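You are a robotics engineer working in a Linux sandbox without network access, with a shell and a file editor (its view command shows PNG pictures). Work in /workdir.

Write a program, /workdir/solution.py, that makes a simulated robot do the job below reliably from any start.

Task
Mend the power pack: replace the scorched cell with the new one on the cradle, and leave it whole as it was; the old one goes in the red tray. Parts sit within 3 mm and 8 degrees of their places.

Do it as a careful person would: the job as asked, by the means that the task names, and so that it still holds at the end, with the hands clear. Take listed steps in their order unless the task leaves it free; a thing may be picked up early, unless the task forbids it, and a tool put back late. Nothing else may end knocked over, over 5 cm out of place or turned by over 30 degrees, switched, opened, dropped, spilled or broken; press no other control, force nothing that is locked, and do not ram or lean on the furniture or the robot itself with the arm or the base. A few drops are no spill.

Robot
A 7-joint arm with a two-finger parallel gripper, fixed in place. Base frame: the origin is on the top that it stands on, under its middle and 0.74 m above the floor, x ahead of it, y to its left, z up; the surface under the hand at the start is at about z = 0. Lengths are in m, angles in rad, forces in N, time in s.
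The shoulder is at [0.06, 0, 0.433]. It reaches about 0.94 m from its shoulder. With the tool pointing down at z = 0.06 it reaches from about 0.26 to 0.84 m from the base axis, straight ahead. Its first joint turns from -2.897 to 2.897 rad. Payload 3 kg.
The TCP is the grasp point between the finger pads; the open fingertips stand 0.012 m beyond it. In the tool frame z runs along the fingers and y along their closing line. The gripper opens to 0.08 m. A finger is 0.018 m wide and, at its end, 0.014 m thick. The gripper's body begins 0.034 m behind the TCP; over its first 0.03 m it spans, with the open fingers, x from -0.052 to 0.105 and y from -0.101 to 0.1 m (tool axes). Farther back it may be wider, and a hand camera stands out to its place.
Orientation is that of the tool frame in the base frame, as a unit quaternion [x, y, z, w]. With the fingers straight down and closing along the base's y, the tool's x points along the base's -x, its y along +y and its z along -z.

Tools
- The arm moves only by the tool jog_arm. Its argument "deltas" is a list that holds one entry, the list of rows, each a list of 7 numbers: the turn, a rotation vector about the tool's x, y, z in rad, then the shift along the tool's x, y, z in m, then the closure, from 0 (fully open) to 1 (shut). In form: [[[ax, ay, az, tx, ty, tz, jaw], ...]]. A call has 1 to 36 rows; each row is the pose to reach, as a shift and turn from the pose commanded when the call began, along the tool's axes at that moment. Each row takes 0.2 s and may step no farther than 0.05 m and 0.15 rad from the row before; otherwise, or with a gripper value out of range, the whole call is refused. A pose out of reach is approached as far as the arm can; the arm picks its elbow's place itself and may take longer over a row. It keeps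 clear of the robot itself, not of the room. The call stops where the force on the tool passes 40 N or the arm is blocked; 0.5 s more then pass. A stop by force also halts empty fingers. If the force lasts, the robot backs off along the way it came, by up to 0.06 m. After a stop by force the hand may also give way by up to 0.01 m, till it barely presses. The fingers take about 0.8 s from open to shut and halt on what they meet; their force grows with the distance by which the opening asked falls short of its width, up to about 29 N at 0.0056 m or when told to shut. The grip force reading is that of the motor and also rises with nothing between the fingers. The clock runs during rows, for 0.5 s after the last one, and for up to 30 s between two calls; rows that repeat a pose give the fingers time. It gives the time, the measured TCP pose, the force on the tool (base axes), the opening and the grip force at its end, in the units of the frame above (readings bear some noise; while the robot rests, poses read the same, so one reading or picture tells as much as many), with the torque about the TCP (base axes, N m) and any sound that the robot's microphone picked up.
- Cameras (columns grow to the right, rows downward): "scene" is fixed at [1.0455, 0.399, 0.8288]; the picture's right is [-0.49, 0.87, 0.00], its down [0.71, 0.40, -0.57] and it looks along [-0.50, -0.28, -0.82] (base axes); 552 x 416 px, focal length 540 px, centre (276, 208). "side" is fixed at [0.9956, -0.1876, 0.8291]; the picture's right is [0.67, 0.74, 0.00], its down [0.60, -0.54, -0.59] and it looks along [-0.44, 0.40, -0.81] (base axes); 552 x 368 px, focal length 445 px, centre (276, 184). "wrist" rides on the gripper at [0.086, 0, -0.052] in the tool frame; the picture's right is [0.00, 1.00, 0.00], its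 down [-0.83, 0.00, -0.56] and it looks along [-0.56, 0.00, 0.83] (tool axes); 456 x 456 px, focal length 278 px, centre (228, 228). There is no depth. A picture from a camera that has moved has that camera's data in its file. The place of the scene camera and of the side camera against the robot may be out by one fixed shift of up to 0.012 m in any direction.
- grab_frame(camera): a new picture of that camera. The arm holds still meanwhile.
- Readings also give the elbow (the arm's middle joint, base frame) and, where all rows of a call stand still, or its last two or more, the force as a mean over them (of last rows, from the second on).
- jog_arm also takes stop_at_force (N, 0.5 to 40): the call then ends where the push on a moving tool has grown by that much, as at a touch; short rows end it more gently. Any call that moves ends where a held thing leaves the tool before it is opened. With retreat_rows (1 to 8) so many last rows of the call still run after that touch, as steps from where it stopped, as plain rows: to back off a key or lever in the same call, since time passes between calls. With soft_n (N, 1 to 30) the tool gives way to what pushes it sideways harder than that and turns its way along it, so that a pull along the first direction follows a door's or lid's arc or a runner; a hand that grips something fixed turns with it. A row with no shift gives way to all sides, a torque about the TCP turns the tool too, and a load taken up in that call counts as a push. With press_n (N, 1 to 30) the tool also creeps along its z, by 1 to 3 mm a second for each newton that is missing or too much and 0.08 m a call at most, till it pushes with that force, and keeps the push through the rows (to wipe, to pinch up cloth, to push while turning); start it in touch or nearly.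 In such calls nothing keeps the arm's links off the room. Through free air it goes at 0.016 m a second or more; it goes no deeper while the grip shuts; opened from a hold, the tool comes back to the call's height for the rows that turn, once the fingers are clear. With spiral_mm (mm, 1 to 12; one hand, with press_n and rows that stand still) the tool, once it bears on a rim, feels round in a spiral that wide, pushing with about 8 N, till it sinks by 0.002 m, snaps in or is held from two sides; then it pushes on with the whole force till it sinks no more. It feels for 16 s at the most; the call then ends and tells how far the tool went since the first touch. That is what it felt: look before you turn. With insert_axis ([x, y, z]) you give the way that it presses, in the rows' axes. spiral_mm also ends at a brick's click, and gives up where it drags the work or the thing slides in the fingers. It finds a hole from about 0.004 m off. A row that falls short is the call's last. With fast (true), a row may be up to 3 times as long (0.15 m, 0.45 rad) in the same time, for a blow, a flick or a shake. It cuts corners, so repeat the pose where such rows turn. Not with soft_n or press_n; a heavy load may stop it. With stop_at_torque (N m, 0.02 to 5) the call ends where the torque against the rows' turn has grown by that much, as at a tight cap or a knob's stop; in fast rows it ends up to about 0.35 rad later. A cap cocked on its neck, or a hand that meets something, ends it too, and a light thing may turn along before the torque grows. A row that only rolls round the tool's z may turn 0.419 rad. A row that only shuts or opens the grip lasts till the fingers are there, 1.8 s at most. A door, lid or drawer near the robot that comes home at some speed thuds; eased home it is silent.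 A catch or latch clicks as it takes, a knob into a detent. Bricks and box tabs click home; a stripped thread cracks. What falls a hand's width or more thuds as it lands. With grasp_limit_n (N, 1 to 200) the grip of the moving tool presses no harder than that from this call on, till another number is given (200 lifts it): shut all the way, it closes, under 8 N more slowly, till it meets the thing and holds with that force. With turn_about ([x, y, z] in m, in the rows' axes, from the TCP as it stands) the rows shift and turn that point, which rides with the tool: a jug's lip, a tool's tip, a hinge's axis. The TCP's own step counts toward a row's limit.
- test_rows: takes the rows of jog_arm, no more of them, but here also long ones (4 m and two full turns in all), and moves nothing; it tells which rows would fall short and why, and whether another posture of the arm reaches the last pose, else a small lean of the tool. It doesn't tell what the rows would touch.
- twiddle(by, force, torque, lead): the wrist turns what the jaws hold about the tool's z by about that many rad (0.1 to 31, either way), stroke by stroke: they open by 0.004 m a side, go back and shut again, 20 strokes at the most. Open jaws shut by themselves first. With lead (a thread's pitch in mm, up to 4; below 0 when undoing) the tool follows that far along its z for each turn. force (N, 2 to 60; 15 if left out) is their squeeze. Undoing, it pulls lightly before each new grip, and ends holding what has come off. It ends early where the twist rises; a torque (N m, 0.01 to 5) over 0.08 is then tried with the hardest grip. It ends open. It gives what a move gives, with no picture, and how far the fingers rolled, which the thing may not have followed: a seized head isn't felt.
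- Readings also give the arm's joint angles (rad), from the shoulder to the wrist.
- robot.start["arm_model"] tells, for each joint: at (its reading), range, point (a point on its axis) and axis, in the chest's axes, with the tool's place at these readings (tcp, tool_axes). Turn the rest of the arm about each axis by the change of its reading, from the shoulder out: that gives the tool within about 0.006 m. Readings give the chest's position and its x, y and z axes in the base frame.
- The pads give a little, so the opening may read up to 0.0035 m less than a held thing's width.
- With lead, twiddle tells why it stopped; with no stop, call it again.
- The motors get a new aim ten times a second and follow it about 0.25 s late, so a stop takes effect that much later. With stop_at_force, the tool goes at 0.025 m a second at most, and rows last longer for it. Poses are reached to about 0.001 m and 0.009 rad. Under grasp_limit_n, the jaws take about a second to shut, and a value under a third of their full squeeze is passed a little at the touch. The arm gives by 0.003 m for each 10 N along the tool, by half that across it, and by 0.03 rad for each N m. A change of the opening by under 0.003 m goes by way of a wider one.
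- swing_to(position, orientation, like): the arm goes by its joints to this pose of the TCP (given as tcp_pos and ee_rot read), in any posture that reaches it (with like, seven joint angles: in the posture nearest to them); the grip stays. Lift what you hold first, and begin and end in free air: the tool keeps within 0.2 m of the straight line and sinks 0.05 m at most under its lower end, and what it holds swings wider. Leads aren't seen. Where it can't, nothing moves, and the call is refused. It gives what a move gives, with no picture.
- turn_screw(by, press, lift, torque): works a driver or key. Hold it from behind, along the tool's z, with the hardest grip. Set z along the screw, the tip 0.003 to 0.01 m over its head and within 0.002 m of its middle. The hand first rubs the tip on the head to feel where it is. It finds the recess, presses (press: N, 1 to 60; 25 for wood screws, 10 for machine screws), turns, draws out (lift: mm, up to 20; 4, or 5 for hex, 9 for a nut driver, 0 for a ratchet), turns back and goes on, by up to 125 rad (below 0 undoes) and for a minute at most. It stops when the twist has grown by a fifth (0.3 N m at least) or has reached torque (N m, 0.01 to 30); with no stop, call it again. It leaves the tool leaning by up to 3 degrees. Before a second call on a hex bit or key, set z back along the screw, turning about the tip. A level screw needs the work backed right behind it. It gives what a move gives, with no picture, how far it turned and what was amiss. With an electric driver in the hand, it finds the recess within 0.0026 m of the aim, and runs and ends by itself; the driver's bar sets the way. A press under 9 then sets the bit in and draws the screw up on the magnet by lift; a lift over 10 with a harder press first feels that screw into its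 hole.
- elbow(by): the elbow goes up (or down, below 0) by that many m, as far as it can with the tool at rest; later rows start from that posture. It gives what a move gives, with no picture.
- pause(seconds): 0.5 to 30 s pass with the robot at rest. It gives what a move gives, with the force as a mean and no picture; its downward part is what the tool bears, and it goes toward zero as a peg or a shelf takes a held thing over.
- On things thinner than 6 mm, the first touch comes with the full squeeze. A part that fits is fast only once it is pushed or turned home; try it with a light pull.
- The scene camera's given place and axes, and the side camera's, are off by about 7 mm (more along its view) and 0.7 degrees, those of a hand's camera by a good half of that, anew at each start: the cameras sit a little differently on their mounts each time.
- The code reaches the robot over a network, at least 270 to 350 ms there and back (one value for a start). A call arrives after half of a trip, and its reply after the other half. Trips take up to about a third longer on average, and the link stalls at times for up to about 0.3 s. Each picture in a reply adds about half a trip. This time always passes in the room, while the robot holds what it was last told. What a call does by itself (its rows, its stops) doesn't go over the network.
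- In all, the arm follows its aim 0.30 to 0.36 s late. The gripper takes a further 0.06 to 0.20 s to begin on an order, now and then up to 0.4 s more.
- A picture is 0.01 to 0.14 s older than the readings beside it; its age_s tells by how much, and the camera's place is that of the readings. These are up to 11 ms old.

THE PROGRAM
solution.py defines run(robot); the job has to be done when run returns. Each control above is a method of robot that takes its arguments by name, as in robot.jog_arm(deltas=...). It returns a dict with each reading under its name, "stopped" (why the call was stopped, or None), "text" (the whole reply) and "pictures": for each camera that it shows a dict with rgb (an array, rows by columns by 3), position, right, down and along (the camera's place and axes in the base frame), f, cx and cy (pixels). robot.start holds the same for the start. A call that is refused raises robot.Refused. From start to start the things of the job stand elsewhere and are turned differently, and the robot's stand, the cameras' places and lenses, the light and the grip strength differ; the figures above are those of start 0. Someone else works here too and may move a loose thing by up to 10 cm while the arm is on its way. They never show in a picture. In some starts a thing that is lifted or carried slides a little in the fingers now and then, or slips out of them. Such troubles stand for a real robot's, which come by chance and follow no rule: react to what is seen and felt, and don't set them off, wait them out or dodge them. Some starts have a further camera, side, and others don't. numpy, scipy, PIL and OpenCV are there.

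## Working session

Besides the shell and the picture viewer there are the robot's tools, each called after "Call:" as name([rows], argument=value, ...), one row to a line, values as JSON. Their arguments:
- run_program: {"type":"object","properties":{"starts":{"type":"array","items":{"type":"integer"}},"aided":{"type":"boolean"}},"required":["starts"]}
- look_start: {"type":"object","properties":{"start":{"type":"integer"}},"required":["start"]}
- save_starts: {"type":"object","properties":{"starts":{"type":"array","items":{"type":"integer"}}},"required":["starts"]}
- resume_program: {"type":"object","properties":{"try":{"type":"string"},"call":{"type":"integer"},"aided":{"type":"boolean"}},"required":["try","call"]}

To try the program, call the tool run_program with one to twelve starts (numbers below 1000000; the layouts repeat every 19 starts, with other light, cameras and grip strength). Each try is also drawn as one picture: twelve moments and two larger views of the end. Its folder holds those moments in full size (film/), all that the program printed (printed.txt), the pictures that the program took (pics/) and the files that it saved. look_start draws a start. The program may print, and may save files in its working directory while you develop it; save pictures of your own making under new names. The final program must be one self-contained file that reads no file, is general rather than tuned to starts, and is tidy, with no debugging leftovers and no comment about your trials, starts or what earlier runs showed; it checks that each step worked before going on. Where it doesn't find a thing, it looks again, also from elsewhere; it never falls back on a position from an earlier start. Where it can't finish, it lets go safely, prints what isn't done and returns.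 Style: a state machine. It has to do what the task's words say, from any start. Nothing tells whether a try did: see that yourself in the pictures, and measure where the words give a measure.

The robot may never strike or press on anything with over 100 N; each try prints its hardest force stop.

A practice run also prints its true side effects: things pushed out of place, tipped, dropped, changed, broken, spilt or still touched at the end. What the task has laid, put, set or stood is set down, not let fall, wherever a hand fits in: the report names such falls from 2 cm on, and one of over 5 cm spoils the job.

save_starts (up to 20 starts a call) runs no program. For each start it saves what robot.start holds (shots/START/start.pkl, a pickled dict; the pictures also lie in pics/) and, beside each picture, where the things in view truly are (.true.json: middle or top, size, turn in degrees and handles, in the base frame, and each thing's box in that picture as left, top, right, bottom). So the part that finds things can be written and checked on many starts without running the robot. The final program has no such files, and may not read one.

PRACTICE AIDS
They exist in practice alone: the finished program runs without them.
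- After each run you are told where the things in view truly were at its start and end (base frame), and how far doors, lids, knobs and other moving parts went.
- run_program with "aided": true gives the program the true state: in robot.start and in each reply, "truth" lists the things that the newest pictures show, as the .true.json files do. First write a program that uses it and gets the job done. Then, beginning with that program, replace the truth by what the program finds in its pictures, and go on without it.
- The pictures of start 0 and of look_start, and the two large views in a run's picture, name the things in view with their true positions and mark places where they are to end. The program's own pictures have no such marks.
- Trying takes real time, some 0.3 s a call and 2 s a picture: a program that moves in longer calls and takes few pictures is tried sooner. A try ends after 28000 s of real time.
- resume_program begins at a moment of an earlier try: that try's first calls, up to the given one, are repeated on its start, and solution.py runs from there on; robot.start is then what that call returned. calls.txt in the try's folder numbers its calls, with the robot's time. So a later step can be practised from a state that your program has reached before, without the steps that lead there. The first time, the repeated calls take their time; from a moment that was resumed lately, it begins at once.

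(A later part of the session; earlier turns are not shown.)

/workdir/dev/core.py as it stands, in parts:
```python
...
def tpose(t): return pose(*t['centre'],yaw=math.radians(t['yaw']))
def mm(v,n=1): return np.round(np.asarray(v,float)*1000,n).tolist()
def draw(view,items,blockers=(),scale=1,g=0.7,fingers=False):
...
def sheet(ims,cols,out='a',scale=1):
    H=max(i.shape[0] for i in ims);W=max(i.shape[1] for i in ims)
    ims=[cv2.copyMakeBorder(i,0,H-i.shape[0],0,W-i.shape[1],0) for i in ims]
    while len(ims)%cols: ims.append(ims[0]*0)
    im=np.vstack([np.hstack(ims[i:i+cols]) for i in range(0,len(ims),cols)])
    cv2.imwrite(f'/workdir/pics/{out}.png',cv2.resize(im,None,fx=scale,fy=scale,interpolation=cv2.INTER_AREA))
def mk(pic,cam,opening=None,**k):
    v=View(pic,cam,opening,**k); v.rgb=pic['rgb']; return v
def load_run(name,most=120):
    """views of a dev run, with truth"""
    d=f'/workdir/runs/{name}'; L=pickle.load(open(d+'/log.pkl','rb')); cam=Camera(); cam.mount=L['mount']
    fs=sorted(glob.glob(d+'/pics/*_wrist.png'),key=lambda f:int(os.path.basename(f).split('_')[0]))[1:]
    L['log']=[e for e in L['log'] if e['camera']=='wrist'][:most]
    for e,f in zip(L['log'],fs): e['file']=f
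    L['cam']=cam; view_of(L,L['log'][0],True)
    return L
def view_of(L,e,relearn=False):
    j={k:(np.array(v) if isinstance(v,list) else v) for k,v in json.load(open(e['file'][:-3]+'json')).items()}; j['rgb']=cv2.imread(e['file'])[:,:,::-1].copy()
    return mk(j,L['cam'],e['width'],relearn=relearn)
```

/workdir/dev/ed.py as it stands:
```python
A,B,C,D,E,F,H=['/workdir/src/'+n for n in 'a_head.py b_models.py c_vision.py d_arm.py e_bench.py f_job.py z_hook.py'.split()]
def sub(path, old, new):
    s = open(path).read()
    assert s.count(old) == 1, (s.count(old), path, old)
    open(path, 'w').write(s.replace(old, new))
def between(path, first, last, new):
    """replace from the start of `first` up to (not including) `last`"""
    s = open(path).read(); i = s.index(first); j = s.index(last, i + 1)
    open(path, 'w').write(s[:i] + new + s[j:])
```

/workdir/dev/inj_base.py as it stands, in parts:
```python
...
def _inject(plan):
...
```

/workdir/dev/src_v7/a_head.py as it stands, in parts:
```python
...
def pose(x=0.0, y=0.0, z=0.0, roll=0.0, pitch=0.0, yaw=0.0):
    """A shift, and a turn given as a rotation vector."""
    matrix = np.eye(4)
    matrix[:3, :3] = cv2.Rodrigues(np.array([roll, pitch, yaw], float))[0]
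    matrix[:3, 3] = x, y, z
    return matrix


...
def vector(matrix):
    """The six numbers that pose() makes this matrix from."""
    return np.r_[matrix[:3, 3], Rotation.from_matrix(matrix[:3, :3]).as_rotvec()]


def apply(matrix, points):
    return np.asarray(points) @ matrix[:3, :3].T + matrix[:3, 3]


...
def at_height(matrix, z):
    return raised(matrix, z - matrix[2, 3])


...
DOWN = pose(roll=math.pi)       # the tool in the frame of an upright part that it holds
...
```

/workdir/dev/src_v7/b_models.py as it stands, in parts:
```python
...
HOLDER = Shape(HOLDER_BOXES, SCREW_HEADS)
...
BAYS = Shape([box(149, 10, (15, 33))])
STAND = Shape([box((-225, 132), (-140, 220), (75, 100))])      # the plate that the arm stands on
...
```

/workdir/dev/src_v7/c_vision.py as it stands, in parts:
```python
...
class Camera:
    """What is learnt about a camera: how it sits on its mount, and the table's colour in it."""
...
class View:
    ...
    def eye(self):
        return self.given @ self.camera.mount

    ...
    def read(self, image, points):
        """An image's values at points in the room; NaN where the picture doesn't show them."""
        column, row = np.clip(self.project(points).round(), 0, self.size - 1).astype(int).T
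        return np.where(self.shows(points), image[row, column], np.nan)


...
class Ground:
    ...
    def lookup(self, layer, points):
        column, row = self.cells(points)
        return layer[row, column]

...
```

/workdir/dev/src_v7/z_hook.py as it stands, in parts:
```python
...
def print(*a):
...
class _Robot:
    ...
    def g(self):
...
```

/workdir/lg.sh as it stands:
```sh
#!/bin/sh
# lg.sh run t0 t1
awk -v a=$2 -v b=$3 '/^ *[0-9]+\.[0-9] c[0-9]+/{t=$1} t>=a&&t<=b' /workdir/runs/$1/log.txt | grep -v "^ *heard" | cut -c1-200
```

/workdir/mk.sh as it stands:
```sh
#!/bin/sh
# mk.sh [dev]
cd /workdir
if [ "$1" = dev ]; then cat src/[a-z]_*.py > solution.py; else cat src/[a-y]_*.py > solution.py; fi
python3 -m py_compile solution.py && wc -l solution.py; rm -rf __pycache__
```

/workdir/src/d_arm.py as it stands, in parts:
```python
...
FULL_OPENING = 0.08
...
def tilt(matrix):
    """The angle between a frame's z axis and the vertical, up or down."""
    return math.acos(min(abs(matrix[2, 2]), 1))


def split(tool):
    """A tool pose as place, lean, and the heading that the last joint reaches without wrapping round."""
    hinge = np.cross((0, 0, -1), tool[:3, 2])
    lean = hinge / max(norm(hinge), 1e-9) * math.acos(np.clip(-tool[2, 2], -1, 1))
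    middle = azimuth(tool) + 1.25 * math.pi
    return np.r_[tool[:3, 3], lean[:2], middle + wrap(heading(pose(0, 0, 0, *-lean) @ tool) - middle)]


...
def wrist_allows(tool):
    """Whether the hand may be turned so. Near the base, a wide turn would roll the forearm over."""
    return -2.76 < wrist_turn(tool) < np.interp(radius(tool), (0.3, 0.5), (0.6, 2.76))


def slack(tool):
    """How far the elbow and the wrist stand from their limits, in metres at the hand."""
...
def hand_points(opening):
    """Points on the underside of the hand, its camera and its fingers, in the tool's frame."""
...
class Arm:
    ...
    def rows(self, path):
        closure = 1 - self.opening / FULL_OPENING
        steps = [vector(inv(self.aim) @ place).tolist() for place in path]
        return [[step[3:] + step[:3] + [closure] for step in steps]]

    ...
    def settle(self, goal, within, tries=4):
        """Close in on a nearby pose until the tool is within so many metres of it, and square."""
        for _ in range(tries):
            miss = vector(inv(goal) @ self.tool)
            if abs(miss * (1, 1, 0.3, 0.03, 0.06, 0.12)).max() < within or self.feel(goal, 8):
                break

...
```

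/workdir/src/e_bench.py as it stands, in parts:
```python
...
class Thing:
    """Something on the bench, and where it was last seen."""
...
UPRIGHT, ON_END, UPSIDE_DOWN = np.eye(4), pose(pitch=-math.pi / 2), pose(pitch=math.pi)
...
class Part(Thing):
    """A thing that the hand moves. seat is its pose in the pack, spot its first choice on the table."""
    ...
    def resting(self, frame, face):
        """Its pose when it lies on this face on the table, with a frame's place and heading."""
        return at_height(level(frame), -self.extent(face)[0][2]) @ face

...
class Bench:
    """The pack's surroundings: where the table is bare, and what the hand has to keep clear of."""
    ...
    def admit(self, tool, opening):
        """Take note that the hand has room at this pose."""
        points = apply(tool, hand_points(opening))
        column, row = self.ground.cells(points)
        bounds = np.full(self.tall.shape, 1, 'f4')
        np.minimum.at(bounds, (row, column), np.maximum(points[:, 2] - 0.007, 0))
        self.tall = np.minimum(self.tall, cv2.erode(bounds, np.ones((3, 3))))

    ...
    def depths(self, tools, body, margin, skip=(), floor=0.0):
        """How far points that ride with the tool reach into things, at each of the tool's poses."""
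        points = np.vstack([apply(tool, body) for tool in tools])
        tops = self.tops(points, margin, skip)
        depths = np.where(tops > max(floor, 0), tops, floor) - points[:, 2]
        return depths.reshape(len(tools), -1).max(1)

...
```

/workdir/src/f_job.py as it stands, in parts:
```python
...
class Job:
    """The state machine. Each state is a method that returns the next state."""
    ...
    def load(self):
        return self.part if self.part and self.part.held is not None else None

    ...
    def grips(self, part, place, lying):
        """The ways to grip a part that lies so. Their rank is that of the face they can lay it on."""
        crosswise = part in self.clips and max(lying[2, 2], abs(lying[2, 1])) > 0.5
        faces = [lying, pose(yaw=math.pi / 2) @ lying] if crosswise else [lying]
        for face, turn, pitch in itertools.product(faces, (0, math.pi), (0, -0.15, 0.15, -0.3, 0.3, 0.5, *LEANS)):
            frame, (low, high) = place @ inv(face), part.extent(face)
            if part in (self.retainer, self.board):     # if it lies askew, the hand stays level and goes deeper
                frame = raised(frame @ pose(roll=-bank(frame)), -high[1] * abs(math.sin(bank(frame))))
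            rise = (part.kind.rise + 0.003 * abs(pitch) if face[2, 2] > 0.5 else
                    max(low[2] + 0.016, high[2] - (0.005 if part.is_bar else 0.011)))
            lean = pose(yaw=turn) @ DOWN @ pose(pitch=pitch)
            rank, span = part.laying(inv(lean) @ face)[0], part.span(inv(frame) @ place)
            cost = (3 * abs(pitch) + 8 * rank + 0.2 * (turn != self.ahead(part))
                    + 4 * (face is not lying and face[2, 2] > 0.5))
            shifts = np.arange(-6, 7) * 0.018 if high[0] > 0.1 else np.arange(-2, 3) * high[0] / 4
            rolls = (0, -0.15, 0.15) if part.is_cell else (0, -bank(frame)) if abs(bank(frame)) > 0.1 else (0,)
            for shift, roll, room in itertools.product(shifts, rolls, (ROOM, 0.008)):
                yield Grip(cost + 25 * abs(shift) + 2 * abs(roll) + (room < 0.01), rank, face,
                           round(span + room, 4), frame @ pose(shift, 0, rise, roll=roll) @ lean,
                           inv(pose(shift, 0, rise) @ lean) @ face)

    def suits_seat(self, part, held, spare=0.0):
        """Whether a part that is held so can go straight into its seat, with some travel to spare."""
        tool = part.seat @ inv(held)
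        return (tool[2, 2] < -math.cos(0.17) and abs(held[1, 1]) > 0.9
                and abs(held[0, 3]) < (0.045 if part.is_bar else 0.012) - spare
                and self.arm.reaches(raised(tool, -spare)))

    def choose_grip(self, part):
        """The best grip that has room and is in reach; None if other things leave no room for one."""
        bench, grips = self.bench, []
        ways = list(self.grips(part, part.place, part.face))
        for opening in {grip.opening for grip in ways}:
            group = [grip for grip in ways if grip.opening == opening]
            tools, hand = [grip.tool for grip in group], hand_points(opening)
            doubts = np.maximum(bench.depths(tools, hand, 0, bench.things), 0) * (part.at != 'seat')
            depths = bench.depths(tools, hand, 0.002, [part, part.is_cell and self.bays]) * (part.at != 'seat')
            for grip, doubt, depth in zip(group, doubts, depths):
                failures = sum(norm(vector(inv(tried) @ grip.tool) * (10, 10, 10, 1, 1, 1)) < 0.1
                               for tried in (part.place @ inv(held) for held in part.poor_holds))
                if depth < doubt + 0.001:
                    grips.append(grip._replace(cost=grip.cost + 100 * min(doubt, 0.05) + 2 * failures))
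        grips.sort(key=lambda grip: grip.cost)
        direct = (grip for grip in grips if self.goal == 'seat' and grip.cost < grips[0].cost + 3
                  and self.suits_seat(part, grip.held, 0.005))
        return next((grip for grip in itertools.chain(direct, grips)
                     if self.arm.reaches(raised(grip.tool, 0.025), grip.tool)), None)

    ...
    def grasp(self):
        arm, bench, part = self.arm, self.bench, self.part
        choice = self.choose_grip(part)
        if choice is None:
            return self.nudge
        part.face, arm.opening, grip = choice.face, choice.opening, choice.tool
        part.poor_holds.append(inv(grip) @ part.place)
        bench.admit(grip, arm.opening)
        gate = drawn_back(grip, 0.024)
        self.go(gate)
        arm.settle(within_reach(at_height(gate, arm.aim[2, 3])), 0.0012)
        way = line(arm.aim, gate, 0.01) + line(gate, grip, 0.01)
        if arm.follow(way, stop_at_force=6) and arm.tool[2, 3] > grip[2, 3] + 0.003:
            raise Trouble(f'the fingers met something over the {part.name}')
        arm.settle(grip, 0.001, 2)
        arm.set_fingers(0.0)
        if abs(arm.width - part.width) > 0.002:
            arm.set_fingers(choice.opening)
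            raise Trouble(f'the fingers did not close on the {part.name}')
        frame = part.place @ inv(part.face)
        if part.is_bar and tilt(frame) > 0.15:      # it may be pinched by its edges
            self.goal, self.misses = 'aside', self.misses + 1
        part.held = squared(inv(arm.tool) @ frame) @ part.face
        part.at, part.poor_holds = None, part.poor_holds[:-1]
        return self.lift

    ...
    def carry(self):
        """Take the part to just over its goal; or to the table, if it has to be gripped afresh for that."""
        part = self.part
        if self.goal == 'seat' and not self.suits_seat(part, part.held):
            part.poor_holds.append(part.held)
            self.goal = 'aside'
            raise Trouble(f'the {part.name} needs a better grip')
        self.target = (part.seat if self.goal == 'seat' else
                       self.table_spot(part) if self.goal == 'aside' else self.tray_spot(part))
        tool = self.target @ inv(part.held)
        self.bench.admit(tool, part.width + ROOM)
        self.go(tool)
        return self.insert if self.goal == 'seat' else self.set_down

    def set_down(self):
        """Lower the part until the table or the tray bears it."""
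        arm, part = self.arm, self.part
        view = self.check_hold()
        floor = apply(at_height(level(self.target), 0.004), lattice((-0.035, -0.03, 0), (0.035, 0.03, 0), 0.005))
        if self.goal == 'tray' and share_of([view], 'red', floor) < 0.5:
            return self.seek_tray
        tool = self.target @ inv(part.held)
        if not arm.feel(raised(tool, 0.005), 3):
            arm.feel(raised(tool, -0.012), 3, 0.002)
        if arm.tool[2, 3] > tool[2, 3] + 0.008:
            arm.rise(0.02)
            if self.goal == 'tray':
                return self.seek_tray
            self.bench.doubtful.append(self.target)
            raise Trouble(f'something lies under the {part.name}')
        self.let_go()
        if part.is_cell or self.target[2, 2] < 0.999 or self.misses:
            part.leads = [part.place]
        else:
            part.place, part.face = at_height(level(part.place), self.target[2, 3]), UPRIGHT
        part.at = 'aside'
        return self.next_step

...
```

View /workdir/runs/059_start167/film.png

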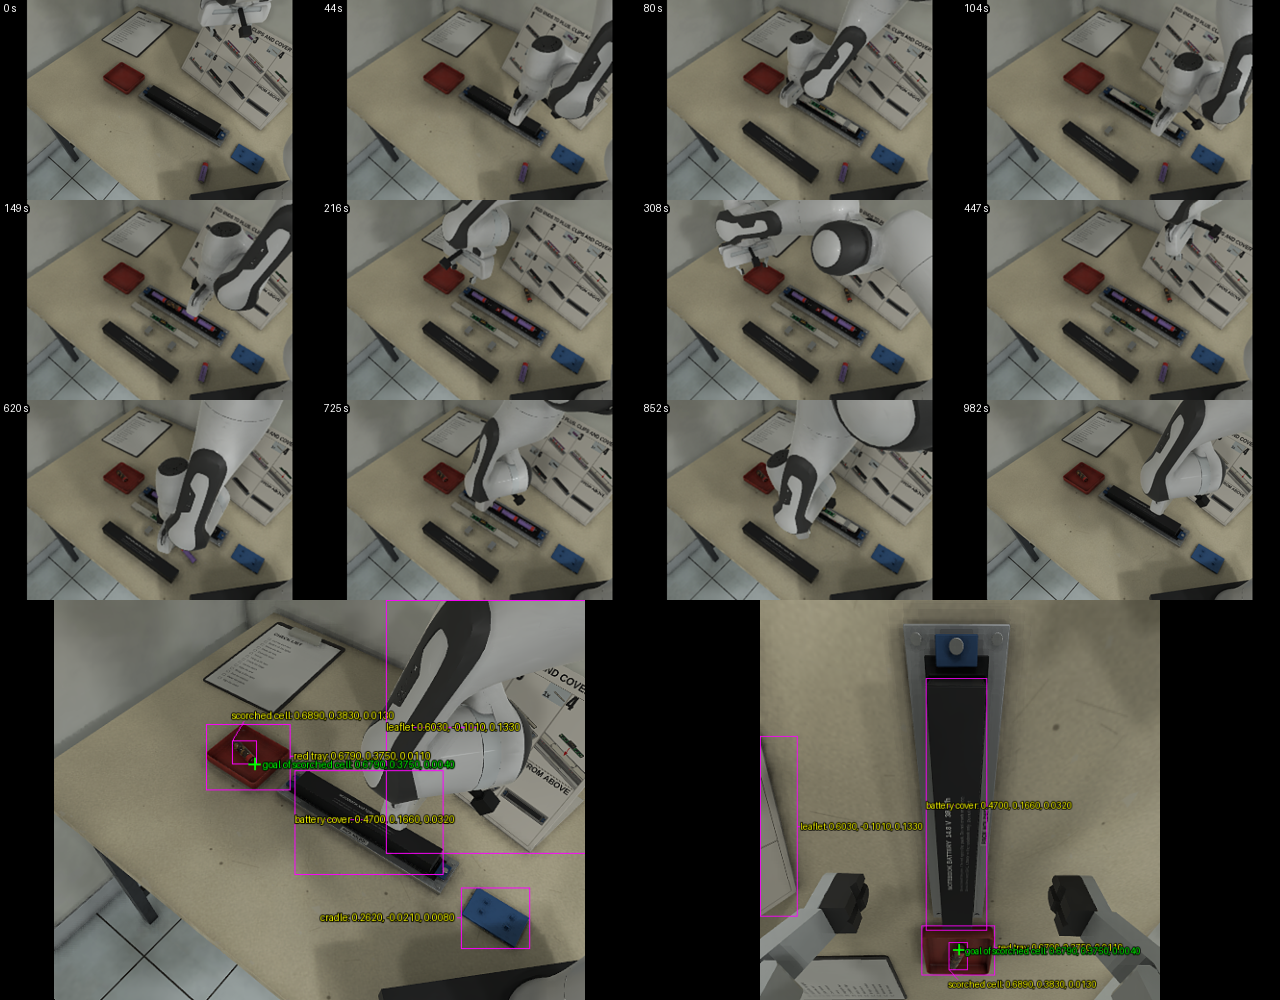

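```bash
cd /workdir; ./lg.sh 059_start167 160 660 | grep -vE "fit#| q |test_rows short None" | cut -c1-210
```

```text
 166.5 c87 lift scorched cell tray
Setback: the scorched cell is not in the fingers.
 168.1 c89 recover scorched cell tray
      STOP call 90 t 169.7: stopped in row 1: the held thing left the tool; the commanded pose is now the measured one w 0.0
Setback: the part left the fingers.
 169.7 c90 recover scorched cell tray
 171.2 c91 identify scorched cell tray
 183.5 c97 locate scorched cell tray
 189.4 c99 grasp scorched cell tray
      held -0.2 -0.0 -7.6 -0.0 -0.3 -0.0 w 0.0172
 197.3 c102 lift scorched cell tray
 198.8 c104 carry scorched cell tray
      STOP call 105 t 202.2: stopped in row 10: the held thing left the tool; the commanded pose is now the measured one w 0.0001
Setback: the part left the fingers.
 202.2 c105 recover scorched cell tray
 203.7 c106 search scorched cell tray
      last (-146.4 2.3 47.4 | -5 -7 -107)
      leads (-386.3 15.9 0.0 | 0 0 1412) (-146.4 2.3 9.4 | 0 0 -107) (-385.5 -5.3 0.0 | 0 0 1564) (-387.0 37.1 0.0 | 0 0 1412) (-332.7 -47.1 0.0 | 0 0 -107) (-354.6 -26.7 0.0 | 0 0 1716) (-355.2 24.7 
 215.6 c112 identify scorched cell tray
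 231.7 c119 identify scorched cell tray
 247.6 c126 identify scorched cell tray
 263.9 c133 identify scorched cell tray
 279.9 c140 identify scorched cell tray
 296.1 c147 identify scorched cell tray
 312.1 c154 identify scorched cell tray
 327.8 c161 identify scorched cell tray
 343.6 c168 identify scorched cell tray
 359.3 c175 search scorched cell tray
      last (-146.4 2.3 9.4 | 0 0 -107)
      leads (37.3 139.5 0.0 | 0 0 2324) (50.6 123.0 0.0 | 0 0 2172) (24.0 156.0 0.0 | 0 0 2324) (-146.4 2.3 9.4 | 0 0 -107) (-256.2 47.3 0.0 | 0 0 -107) (-332.7 -47.1 0.0 | 0 0 -107) (-354.6 -26.7 0.0
 375.3 c182 identify scorched cell tray
NOTE scorched cell lies (38.5 137.0 9.0 | 0 0 -785) tilt 71 [-0.002, 0.021] -> next_step true-est[0.6 0.2 -0.5 yaw 0.3 tilt 71]
 389.8 c188 locate scorched cell tray
 395.0 c190 grasp scorched cell tray
      STOP call 191 t 399.6: stopped in row 11: the force on the tool passed its limit at 40 N (the readings are from after the s w 0.0354
Setback: the arm did not get through.
 399.6 c191 recover scorched cell tray
 403.0 c193 identify scorched cell tray
 422.9 c201 locate scorched cell tray
 428.2 c203 grasp scorched cell tray
Setback: the fingers met something over the scorched cell.
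 439.4 c209 recover scorched cell tray
 442.6 c211 identify scorched cell tray
 459.4 c218 locate scorched cell tray
 465.2 c220 grasp scorched cell tray
      STOP call 221 t 468.8: stopped in row 8: the force on the tool passed its limit at 40 N (the readings are from after the st w 0.0352
Setback: the arm did not get through.
 468.8 c221 recover scorched cell tray
 472.1 c223 identify scorched cell tray
 490.9 c231 locate scorched cell tray
 496.7 c233 grasp scorched cell tray
Setback: the fingers met something over the scorched cell.
 504.2 c236 recover scorched cell tray
 507.3 c238 identify scorched cell tray
 526.8 c246 locate scorched cell tray
 535.1 c249 grasp scorched cell tray
      held -15.7 -0.0 -7.2 -0.0 -2.0 -0.0 w 0.0171
 545.4 c254 lift scorched cell tray
 546.8 c256 carry scorched cell tray
 556.0 c258 set_down scorched cell tray
      touch 3 at -0.7 1.4 12.4 from goal
 563.6 c263 identify scorched cell tray
 575.7 c269 read_polarity new cell seat
 581.0 c271 identify new cell seat
 593.6 c277 locate new cell seat
 597.8 c279 grasp new cell seat
      held 16.8 -0.0 -8.0 10.3 0.9 3141.6 w 0.017
 610.6 c285 lift new cell seat
 612.4 c287 carry new cell seat
Setback: the new cell needs a better grip.
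 612.4 c287 recover new cell aside
 612.4 c287 lift new cell aside
 614.3 c289 carry new cell aside
      STOP call 290 t 619.1: stopped in row 16: the held thing left the tool; the commanded pose is now the measured one w 0.0001
Setback: the part left the fingers.
 619.1 c290 recover new cell aside
 620.5 c291 search new cell aside
      last (66.2 -125.7 51.8 | 110 18 -2874)
      leads (109.9 -126.2 0.0 | 0 0 -293) (89.4 -119.4 0.0 | 0 0 -293) (130.4 -133.1 0.0 | 0 0 -293) (66.2 -125.7 9.4 | -0 -0 -2876) (-34.7 -28.0 24.0 | 0 0 0) (-34.7 0.0 24.0 | 0 0 0)
 632.0 c297 identify new cell aside
NOTE new cell lies (113.6 -128.8 9.0 | 0 0 2846) tilt 44 [-0.004, 0.022] -> next_step true-est[0.2 -0.0 -0.5 yaw 0.2 tilt 44]
 647.9 c304 locate new cell seat
 653.3 c306 grasp new cell seat
      held 0.1 -0.0 -6.8 3.0 -0.0 -3141.6 w 0.0171
```

```bash
cd /workdir; cat dev/stub.py dev/core.py | head -120; python3 - <<'E'
import pickle
L=pickle.load(open('/workdir/runs/059_start167/log.pkl','rb'))
last=None
for e in L['log']:
    t=[(t['centre'],t['yaw'],t.get('size')) for t in e['truth'] if t['name']=='leaflet']
    if t and t!=last: print(e['n'],e['call'],e['state'],t); last=t
E
```

```text
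from core import *
def stub(L,name,packed=False):
    j=Job.__new__(Job); b=j.bench=Bench.__new__(Bench); pack=b.pack=L['pack']
    b.ground=Ground(L['frame'],0.6,0.01); b.tall,b.bare=L['tall'],L['bare']; b.doubtful=[]
    j.misses=0; j.part=Part(name,pack@pose(z=0.032 if name=='cover' else 0.0315),(0,0)); j.plan=[(j.part,'seat')]; j.clips=[]; j.cover=j.part if name=="cover" else None
    j.bays,j.tray=Thing('cells',BAYS,pack),Thing('tray',TRAY)
    b.things=[Thing('holder',HOLDER,pack),j.bays,j.part]
    if name=='retainer': j.part.shape=BARE_RETAINER
    if packed: b.things.append(Thing('r',RETAINER,pack@pose(z=0.0315)))
    return j
import glob,os,pickle,time,json
for _f in sorted(glob.glob('/workdir/src/[a-y]_*.py')): exec(compile(open(_f).read(),_f,'exec'))
from maps import truth
def tpose(t): return pose(*t['centre'],yaw=math.radians(t['yaw']))
def mm(v,n=1): return np.round(np.asarray(v,float)*1000,n).tolist()
def draw(view,items,blockers=(),scale=1,g=0.7,fingers=False):
    im=view.rgb if hasattr(view,'rgb') else np.repeat(view.contrast[...,:1],3,2)
    im=cv2.resize((255*(np.clip(im,0,255)/255.)**g).astype('u1')[:,:,::-1].copy(),None,fx=scale,fy=scale,interpolation=cv2.INTER_CUBIC)
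    for k,(sh,pl) in enumerate(items):
        e=visible_edges(view,sh,pl,blockers)
        for u in view.project(apply(pl,e['point'])): cv2.circle(im,tuple(int(x) for x in np.round((u+.5)*scale-.5)),1,[(0,255,0),(0,0,255),(255,0,255),(255,255,0)][k%4],-1)
    if fingers:
        for b in finger_boxes(view.opening):
            c=np.array(list(itertools.product(*zip(b.low,b.high)))); h=cv2.convexHull((view.project(apply(view.tool,c))*scale).astype('i4')); cv2.polylines(im,[h],True,(0,255,255),1)
    return im
def sheet(ims,cols,out='a',scale=1):
    H=max(i.shape[0] for i in ims);W=max(i.shape[1] for i in ims)
    ims=[cv2.copyMakeBorder(i,0,H-i.shape[0],0,W-i.shape[1],0) for i in ims]
    while len(ims)%cols: ims.append(ims[0]*0)
    im=np.vstack([np.hstack(ims[i:i+cols]) for i in range(0,len(ims),cols)])
    cv2.imwrite(f'/workdir/pics/{out}.png',cv2.resize(im,None,fx=scale,fy=scale,interpolation=cv2.INTER_AREA))
def mk(pic,cam,opening=None,**k):
    v=View(pic,cam,opening,**k); v.rgb=pic['rgb']; return v
def load_run(name,most=120):
    """views of a dev run, with truth"""
    d=f'/workdir/runs/{name}'; L=pickle.load(open(d+'/log.pkl','rb')); cam=Camera(); cam.mount=L['mount']
    fs=sorted(glob.glob(d+'/pics/*_wrist.png'),key=lambda f:int(os.path.basename(f).split('_')[0]))[1:]
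    L['log']=[e for e in L['log'] if e['camera']=='wrist'][:most]
    for e,f in zip(L['log'],fs): e['file']=f
    L['cam']=cam; view_of(L,L['log'][0],True)
    return L
def view_of(L,e,relearn=False):
    j={k:(np.array(v) if isinstance(v,list) else v) for k,v in json.load(open(e['file'][:-3]+'json')).items()}; j['rgb']=cv2.imread(e['file'])[:,:,::-1].copy()
    return mk(j,L['cam'],e['width'],relearn=relearn)
3 6 survey [([0.587, -0.075, 0.133], -147.0, [0.42, 0.193, 0.265])]
68 195 identify [([0.587, -0.076, 0.133], -147.0, [0.42, 0.193, 0.265])]
72 213 identify [([0.589, -0.078, 0.133], -147.0, [0.42, 0.193, 0.265])]
76 225 identify [([0.592, -0.083, 0.133], -147.0, [0.42, 0.193, 0.265])]
80 241 identify [([0.603, -0.101, 0.133], -148.0, [0.42, 0.193, 0.265])]
```

```bash
cd /workdir; ls runs | tail -3; cat dev/inject.py; cat > dev/t_leaf.py <<'E'
from core import *
import sys
run=sys.argv[1]
L=load_run(run,900)
d=f'/workdir/runs/{run}/pics/'
fixed=[]
for c in ('scene','side'):
    if os.path.exists(d+f'000_{c}.png'):
        j={k:(np.array(v) if isinstance(v,list) else v) for k,v in json.load(open(d+f'000_{c}.json')).items()}; j['rgb']=cv2.imread(d+f'000_{c}.png')[:,:,::-1].copy()
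        fixed.append(mk(j,Camera()))
above=[view_of(L,e) for e in L['log'][:4]]
b=Bench(L['pack'],above+fixed)
lf=[t for e in L['log'] for t in e['truth'] if t['name']=='leaflet'][0]
print(lf)
P=tpose(lf); print('leaflet in pack',mm(vector(inv(b.pack)@P)))
for x in (-0.15,0,0.15):
    pts=apply(P,[(x,y,0) for y in np.arange(-0.16,0.16,0.02)])
    print(x,mm(b.ground.lookup(b.tall,pts),0))
pickle.dump(b.tall,open('/tmp/tall.pkl','wb'))
ims=[cv2.resize(cv2.applyColorMap((t/0.3*255).astype('u1'),cv2.COLORMAP_JET),(456,456),interpolation=0) for t in (b.tall,L['tall'])]
ims+=[draw(fixed[0],[])]+[draw(view_of(L,e),[]) for e in L['log'] if e['n'] in map(int,sys.argv[2].split(','))]
sheet(ims,3)
E
cd dev; python3 t_leaf.py 059_start167 65,66,67
```

```text
059_start165
059_start166
059_start167
exec(open('/workdir/dev/inj_base.py').read(), globals())
{'name': 'leaflet', 'centre': [0.587, -0.075, 0.133], 'size': [0.42, 0.193, 0.265], 'yaw': -147.0, 'tilt': 0, 'foot_top_z': [0.0, 0.265]}
leaflet in pack [88.6, 252.3, 133.0, 0.0, 0.0, -208.8]
-0.15 [0.0, 0.0, 0.0, 0.0, 130.0, 150.0, 180.0, 300.0, 300.0, 300.0, 300.0, 300.0, 30.0, 0.0, 0.0, 0.0]
0 [0.0, 0.0, 0.0, 0.0, 100.0, 250.0, 300.0, 300.0, 300.0, 300.0, 300.0, 270.0, 220.0, 170.0, 120.0, 70.0]
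0.15 [0.0, 0.0, 0.0, 0.0, 120.0, 200.0, 260.0, 300.0, 300.0, 300.0, 300.0, 300.0, 220.0, 160.0, 120.0, 70.0]
```

View /workdir/pics/a.png

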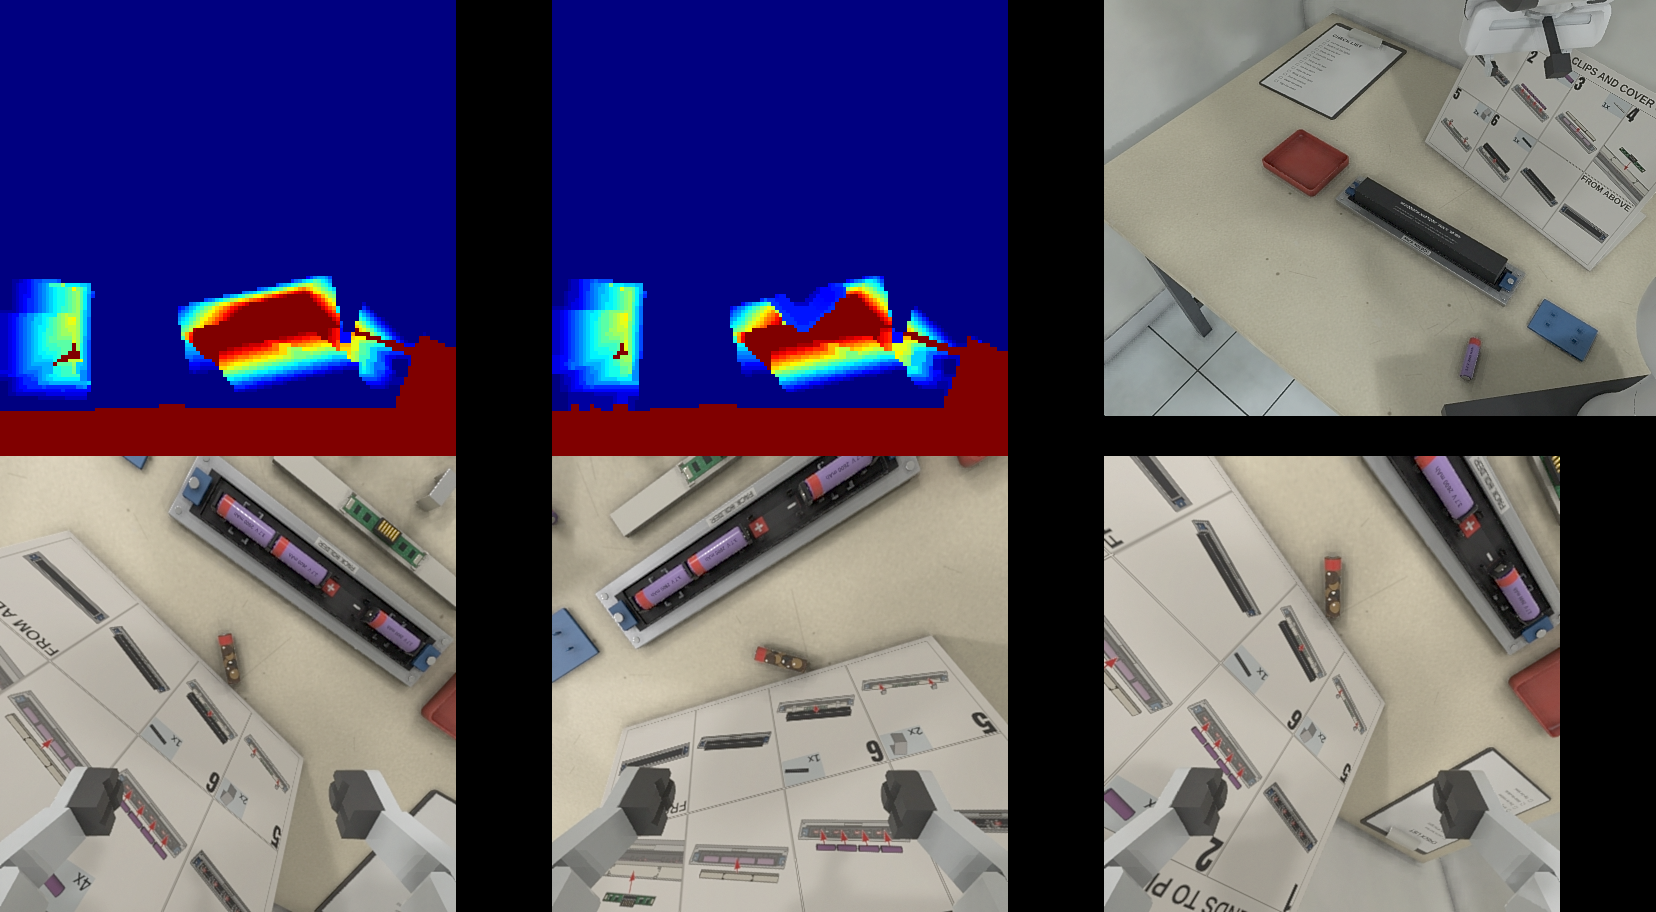

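```bash
cd /workdir; rm -rf dev/src_v8; cp -r src dev/src_v8; cd dev; python3 - <<'E'
from ed import *
sub(F, """        bench.admit(grip, arm.opening)
        gate = drawn_back""", """        gate = drawn_back""")
sub(F, """        arm.settle(grip, 0.001, 2)
""", """        bench.admit(grip, arm.opening)
        arm.settle(grip, 0.001, 2)
""")
sub(F, """        crosswise = part in self.clips and max(""", """        crosswise = not part.is_bar and max(""")
sub(F, """                    + 4 * (face is not lying and face[2, 2] > 0.5))""", """                    + (8 if part.is_cell else 4) * (face is not lying and face[2, 2] > 0.5))""")
sub(F, """                    grips.append(grip._replace(cost=grip.cost + 100 * min(doubt, 0.05) + 2 * failures))""",
"""                    risk = np.interp(doubt, (0, 0.05, 0.3), (0, 5, 15))
                    grips.append(grip._replace(cost=grip.cost + risk + 2 * failures))""")
sub(D, "closure = 1 - self.opening / FULL_OPENING", "closure = max(1 - self.opening / FULL_OPENING, 0)")
E
grep -n "part.face\|\.face" ../src/*.py | cut -c1-170
```

```text
../src/e_bench.py:38:        self.face = UPRIGHT         # the way in which it lies
../src/e_bench.py:42:        self.is_cell, self.is_bar = name.endswith('cell'), self.kind.faces is BAR_FACES
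../src/e_bench.py:61:        return [(face, pose(yaw=turn) @ face) for face in self.kind.faces for turn in turns]
../src/e_bench.py:73:        return self.span(self.face)
../src/e_bench.py:80:        for rank, face in enumerate(self.kind.faces):
../src/e_bench.py:89:        return len(self.kind.faces), turn, turn
../src/e_bench.py:215:        frame = at_height(level(place @ inv(part.face)), 0)
../src/f_job.py:176:        ways = list(self.grips(part, part.place, part.face))
../src/f_job.py:423:                    level(part.place @ inv(part.face)))
../src/f_job.py:427:        fallen = part.is_bar and part.face[2, 2] < 0.5 and tilt(part.place @ inv(part.face)) < 0.01
../src/f_job.py:434:        frame, body = level(part.place @ inv(part.face)), apply(part.place, part.points())
../src/f_job.py:438:        grips = [grip.tool for grip in self.grips(part, part.resting(frame, part.face), part.face)
../src/f_job.py:439:                 if grip.face is part.face and grip.opening < part.width + 0.01 and tilt(grip.tool) < 0.01]
../src/f_job.py:459:            thing.at, thing.leads = None, [thing.place @ inv(thing.face)]
../src/f_job.py:467:        part.face, arm.opening, grip = choice.face, choice.opening, choice.tool
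../src/f_job.py:481:        frame = part.place @ inv(part.face)
../src/f_job.py:484:        part.held = squared(inv(arm.tool) @ frame) @ part.face
../src/f_job.py:531:            part.place, part.face = at_height(level(part.place), self.target[2, 3]), UPRIGHT
../src/f_job.py:609:            part.leads = [part.place @ inv(part.face)]
../src/f_job.py:628:        last = part.resting(part.place @ inv(part.face), UPRIGHT)
../src/f_job.py:629:        part.place, part.face, part.at = last, UPRIGHT, None
../src/f_job.py:667:        part.place, part.face, part.leads, self.searches = frame @ face, face, [], 0
```

```bash
cd /workdir; diff dev/src_v8/f_job.py src/f_job.py; cd dev; python3 - <<'E'
from ed import *
sub(F, "thing.at, thing.leads = None, [thing.place @ inv(thing.face)]", "thing.at, thing.leads = None, [thing.place]")
sub(F, "part.leads = [part.place @ inv(part.face)]", "part.leads = [part.place]")
sub(F, "last = part.resting(part.place @ inv(part.face), UPRIGHT)", "last = part.resting(part.place, UPRIGHT)")
sub(F, """        if self.goal == 'seat' and not self.suits_seat(part, part.held):
""", """        crosswise = abs(part.held[1, 1]) < 0.9
        if self.goal == 'seat' and not self.suits_seat(part, part.held) or self.goal == 'tray' and crosswise:
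""")
E
cat > t_cell.py <<'E'
from core import *
import sys
class A:
    def reaches(s,*g): return all(wrist_allows(t) and slack(t)>0 for t in g)
for d in sorted(glob.glob('/workdir/runs/05[79]_start*')):
    run=os.path.basename(d); L=load_run(run,8); d+='/pics/'
    fixed=[]
    for c in ('scene','side'):
        if os.path.exists(d+f'000_{c}.png'):
            j={k:(np.array(v) if isinstance(v,list) else v) for k,v in json.load(open(d+f'000_{c}.json')).items()}; j['rgb']=cv2.imread(d+f'000_{c}.png')[:,:,::-1].copy()
            fixed.append(mk(j,Camera()))
    b=Bench(L['pack'],[view_of(L,e) for e in L['log'][:4]]+fixed); pack=b.pack
    c=[t for e in L['log'] for t in e['truth'] if t['name']=='cell' and t['centre'][2]<0.02][0]
    lf=[t for e in L['log'] for t in e['truth'] if t['name']=='leaflet'][0]
    j=Job.__new__(Job); j.bench=b; j.arm=A(); j.goal='seat'; j.clips=[]; j.retainer=j.board=None
    j.part=p=Part('new cell',pack@pose(-0.0355,0,0.024),(0,0),'aside'); p.place=at_height(tpose(c),0.0094)
    j.bays=Thing('cells',BAYS,pack); b.things=[Thing('stand',STAND,np.eye(4)),Thing('holder',HOLDER,pack),j.bays,p]
    t=time.time(); g=j.choose_grip(p); t=time.time()-t
    seat=max(b.depths([pack@pose(x,0,0.034)@DOWN for x in (-0.1065,0,0.1065)],hand_points(0.047),0,b.things))
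    print(run[-3:],int(run[-3:])%19,'side',b.side,'cell',mm(vector(inv(pack)@p.place)[[0,1,5]],0),'leaf',mm(vector(inv(pack)@tpose(lf))[[0,1,5]],0),
      'cost %.1f'%g.cost,'cross',g.face is not UPRIGHT,'tilt %.2f'%tilt(g.tool),'doubt %.3f'%b.depths([g.tool],hand_points(g.opening),0,b.things)[0],'seat %.3f'%seat,'%.1fs'%t)
E
python3 t_cell.py
```

```text
147c147
<         crosswise = part in self.clips and max(lying[2, 2], abs(lying[2, 1])) > 0.5
---
>         crosswise = not part.is_bar and max(lying[2, 2], abs(lying[2, 1])) > 0.5
158c158
<                     + 4 * (face is not lying and face[2, 2] > 0.5))
---
>                     + (8 if part.is_cell else 4) * (face is not lying and face[2, 2] > 0.5))
186c186,187
<                     grips.append(grip._replace(cost=grip.cost + 100 * min(doubt, 0.05) + 2 * failures))
---
>                     risk = np.interp(doubt, (0, 0.05, 0.3), (0, 5, 15))
>                     grips.append(grip._replace(cost=grip.cost + risk + 2 * failures))
468d468
<         bench.admit(grip, arm.opening)
474a475
>         bench.admit(grip, arm.opening)
144 11 side -1 cell [84.0, 79.0, 1171.0] leaf [35.0, 289.0, -225.0] cost 0.3 cross False tilt 0.15 doubt -0.000 seat -0.022 0.2s
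145 12 side -1 cell [-116.0, -131.0, 1204.0] leaf [39.0, 261.0, -17.0] cost 0.0 cross False tilt 0.00 doubt -0.005 seat -0.022 0.2s
146 13 side -1 cell [50.0, -219.0, 2148.0] leaf [33.0, 226.0, -295.0] cost 0.0 cross False tilt 0.00 doubt -0.005 seat -0.017 0.2s
147 14 side -1 cell [112.0, 114.0, -3018.0] leaf [-54.0, 303.0, -139.0] cost 9.7 cross False tilt 0.21 doubt 0.145 seat -0.022 0.2s
149 16 side -1 cell [-6.0, -158.0, 1118.0] leaf [87.0, 221.0, 228.0] cost 0.0 cross False tilt 0.00 doubt -0.005 seat -0.007 0.2s
150 17 side -1 cell [174.0, 79.0, 3038.0] leaf [93.0, 296.0, 280.0] cost 0.2 cross False tilt 0.00 doubt -0.005 seat -0.022 0.2s
151 18 side -1 cell [56.0, -90.0, 3090.0] leaf [-104.0, 285.0, -87.0] cost 0.2 cross False tilt 0.00 doubt -0.005 seat -0.022 0.2s
152 0 side -1 cell [181.0, 197.0, -1256.0] leaf [-84.0, 318.0, -104.0] cost 1.0 cross False tilt 0.21 doubt 0.000 seat -0.022 0.2s
153 1 side -1 cell [205.0, 171.0, -1152.0] leaf [-96.0, 303.0, 226.0] cost 0.0 cross False tilt 0.00 doubt -0.005 seat -0.022 0.2s
154 2 side -1 cell [205.0, -76.0, -2653.0] leaf [-73.0, 284.0, 175.0] cost 0.9 cross False tilt 0.15 doubt -0.000 seat -0.022 0.2s
155 3 side -1 cell [137.0, -224.0, -1482.0] leaf [2.0, 259.0, 19.0] cost 0.0 cross False tilt 0.00 doubt -0.005 seat -0.022 0.2s
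156 4 side -1 cell [-112.0, -182.0, 2218.0] leaf [4.0, 301.0, 123.0] cost 0.0 cross False tilt 0.00 doubt -0.005 seat -0.022 0.2s
157 5 side -1 cell [305.0, 77.0, -1274.0] leaf [-6.0, 340.0, -70.0] cost 0.0 cross False tilt 0.00 doubt -0.005 seat -0.022 0.2s
158 6 side -1 cell [128.0, -225.0, 1310.0] leaf [21.0, 272.0, 350.0] cost 0.0 cross False tilt 0.00 doubt -0.005 seat -0.022 0.2s
159 7 side -1 cell [74.0, -158.0, 1013.0] leaf [43.0, 237.0, 175.0] cost 0.0 cross False tilt 0.00 doubt -0.005 seat -0.022 0.2s
160 8 side -1 cell [168.0, -121.0, 1676.0] leaf [-20.0, 320.0, 192.0] cost 0.0 cross False tilt 0.00 doubt -0.005 seat -0.022 0.2s
161 9 side -1 cell [98.0, -152.0, -1709.0] leaf [-18.0, 214.0, -173.0] cost 0.0 cross False tilt 0.00 doubt -0.005 seat 0.003 0.2s
162 10 side -1 cell [11.0, 72.0, 874.0] leaf [-30.0, 318.0, -34.0] cost 0.0 cross False tilt 0.00 doubt -0.005 seat -0.022 0.2s
163 11 side -1 cell [86.0, 79.0, 1171.0] leaf [37.0, 289.0, -225.0] cost 1.0 cross False tilt 0.15 doubt 0.003 seat -0.022 0.2s
164 12 side -1 cell [-117.0, -132.0, 1206.0] leaf [38.0, 260.0, -15.0] cost 0.0 cross False tilt 0.00 doubt -0.005 seat -0.022 0.2s
165 13 side -1 cell [52.0, -218.0, 2147.0] leaf [36.0, 226.0, -297.0] cost 0.0 cross False tilt 0.00 doubt -0.005 seat -0.022 0.2s
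166 14 side -1 cell [115.0, 116.0, -3021.0] leaf [-51.0, 304.0, -141.0] cost 6.5 cross False tilt 0.15 doubt 0.075 seat -0.022 0.2s
167 15 side -1 cell [186.0, -151.0, 1851.0] leaf [89.0, 252.0, -209.0] cost 1.1 cross False tilt 0.15 doubt -0.004 seat -0.022 0.2s
```

```bash
cd /workdir; cat > dev/inject.py <<'E'
exec(open('/workdir/dev/inj_base.py').read(), globals())
_yaw = {12: -0.017, 15: -0.209, 3: 0.019, 7: 0.175, 14: -0.14, 9: -0.173, 16: 0.228, 2: 0.175, 13: -0.295}[_START % 19]
_inject([('scorched cell', 'tray', 0.0, -0.04, 0.05, 0, 0, _yaw * 0.7), ('new cell', 'seat', 0.0, -0.042, 0.05, 0, 0, _yaw - 0.35 * np.sign(_yaw))])
E
./mk.sh dev
```

```text
1779 solution.py
```

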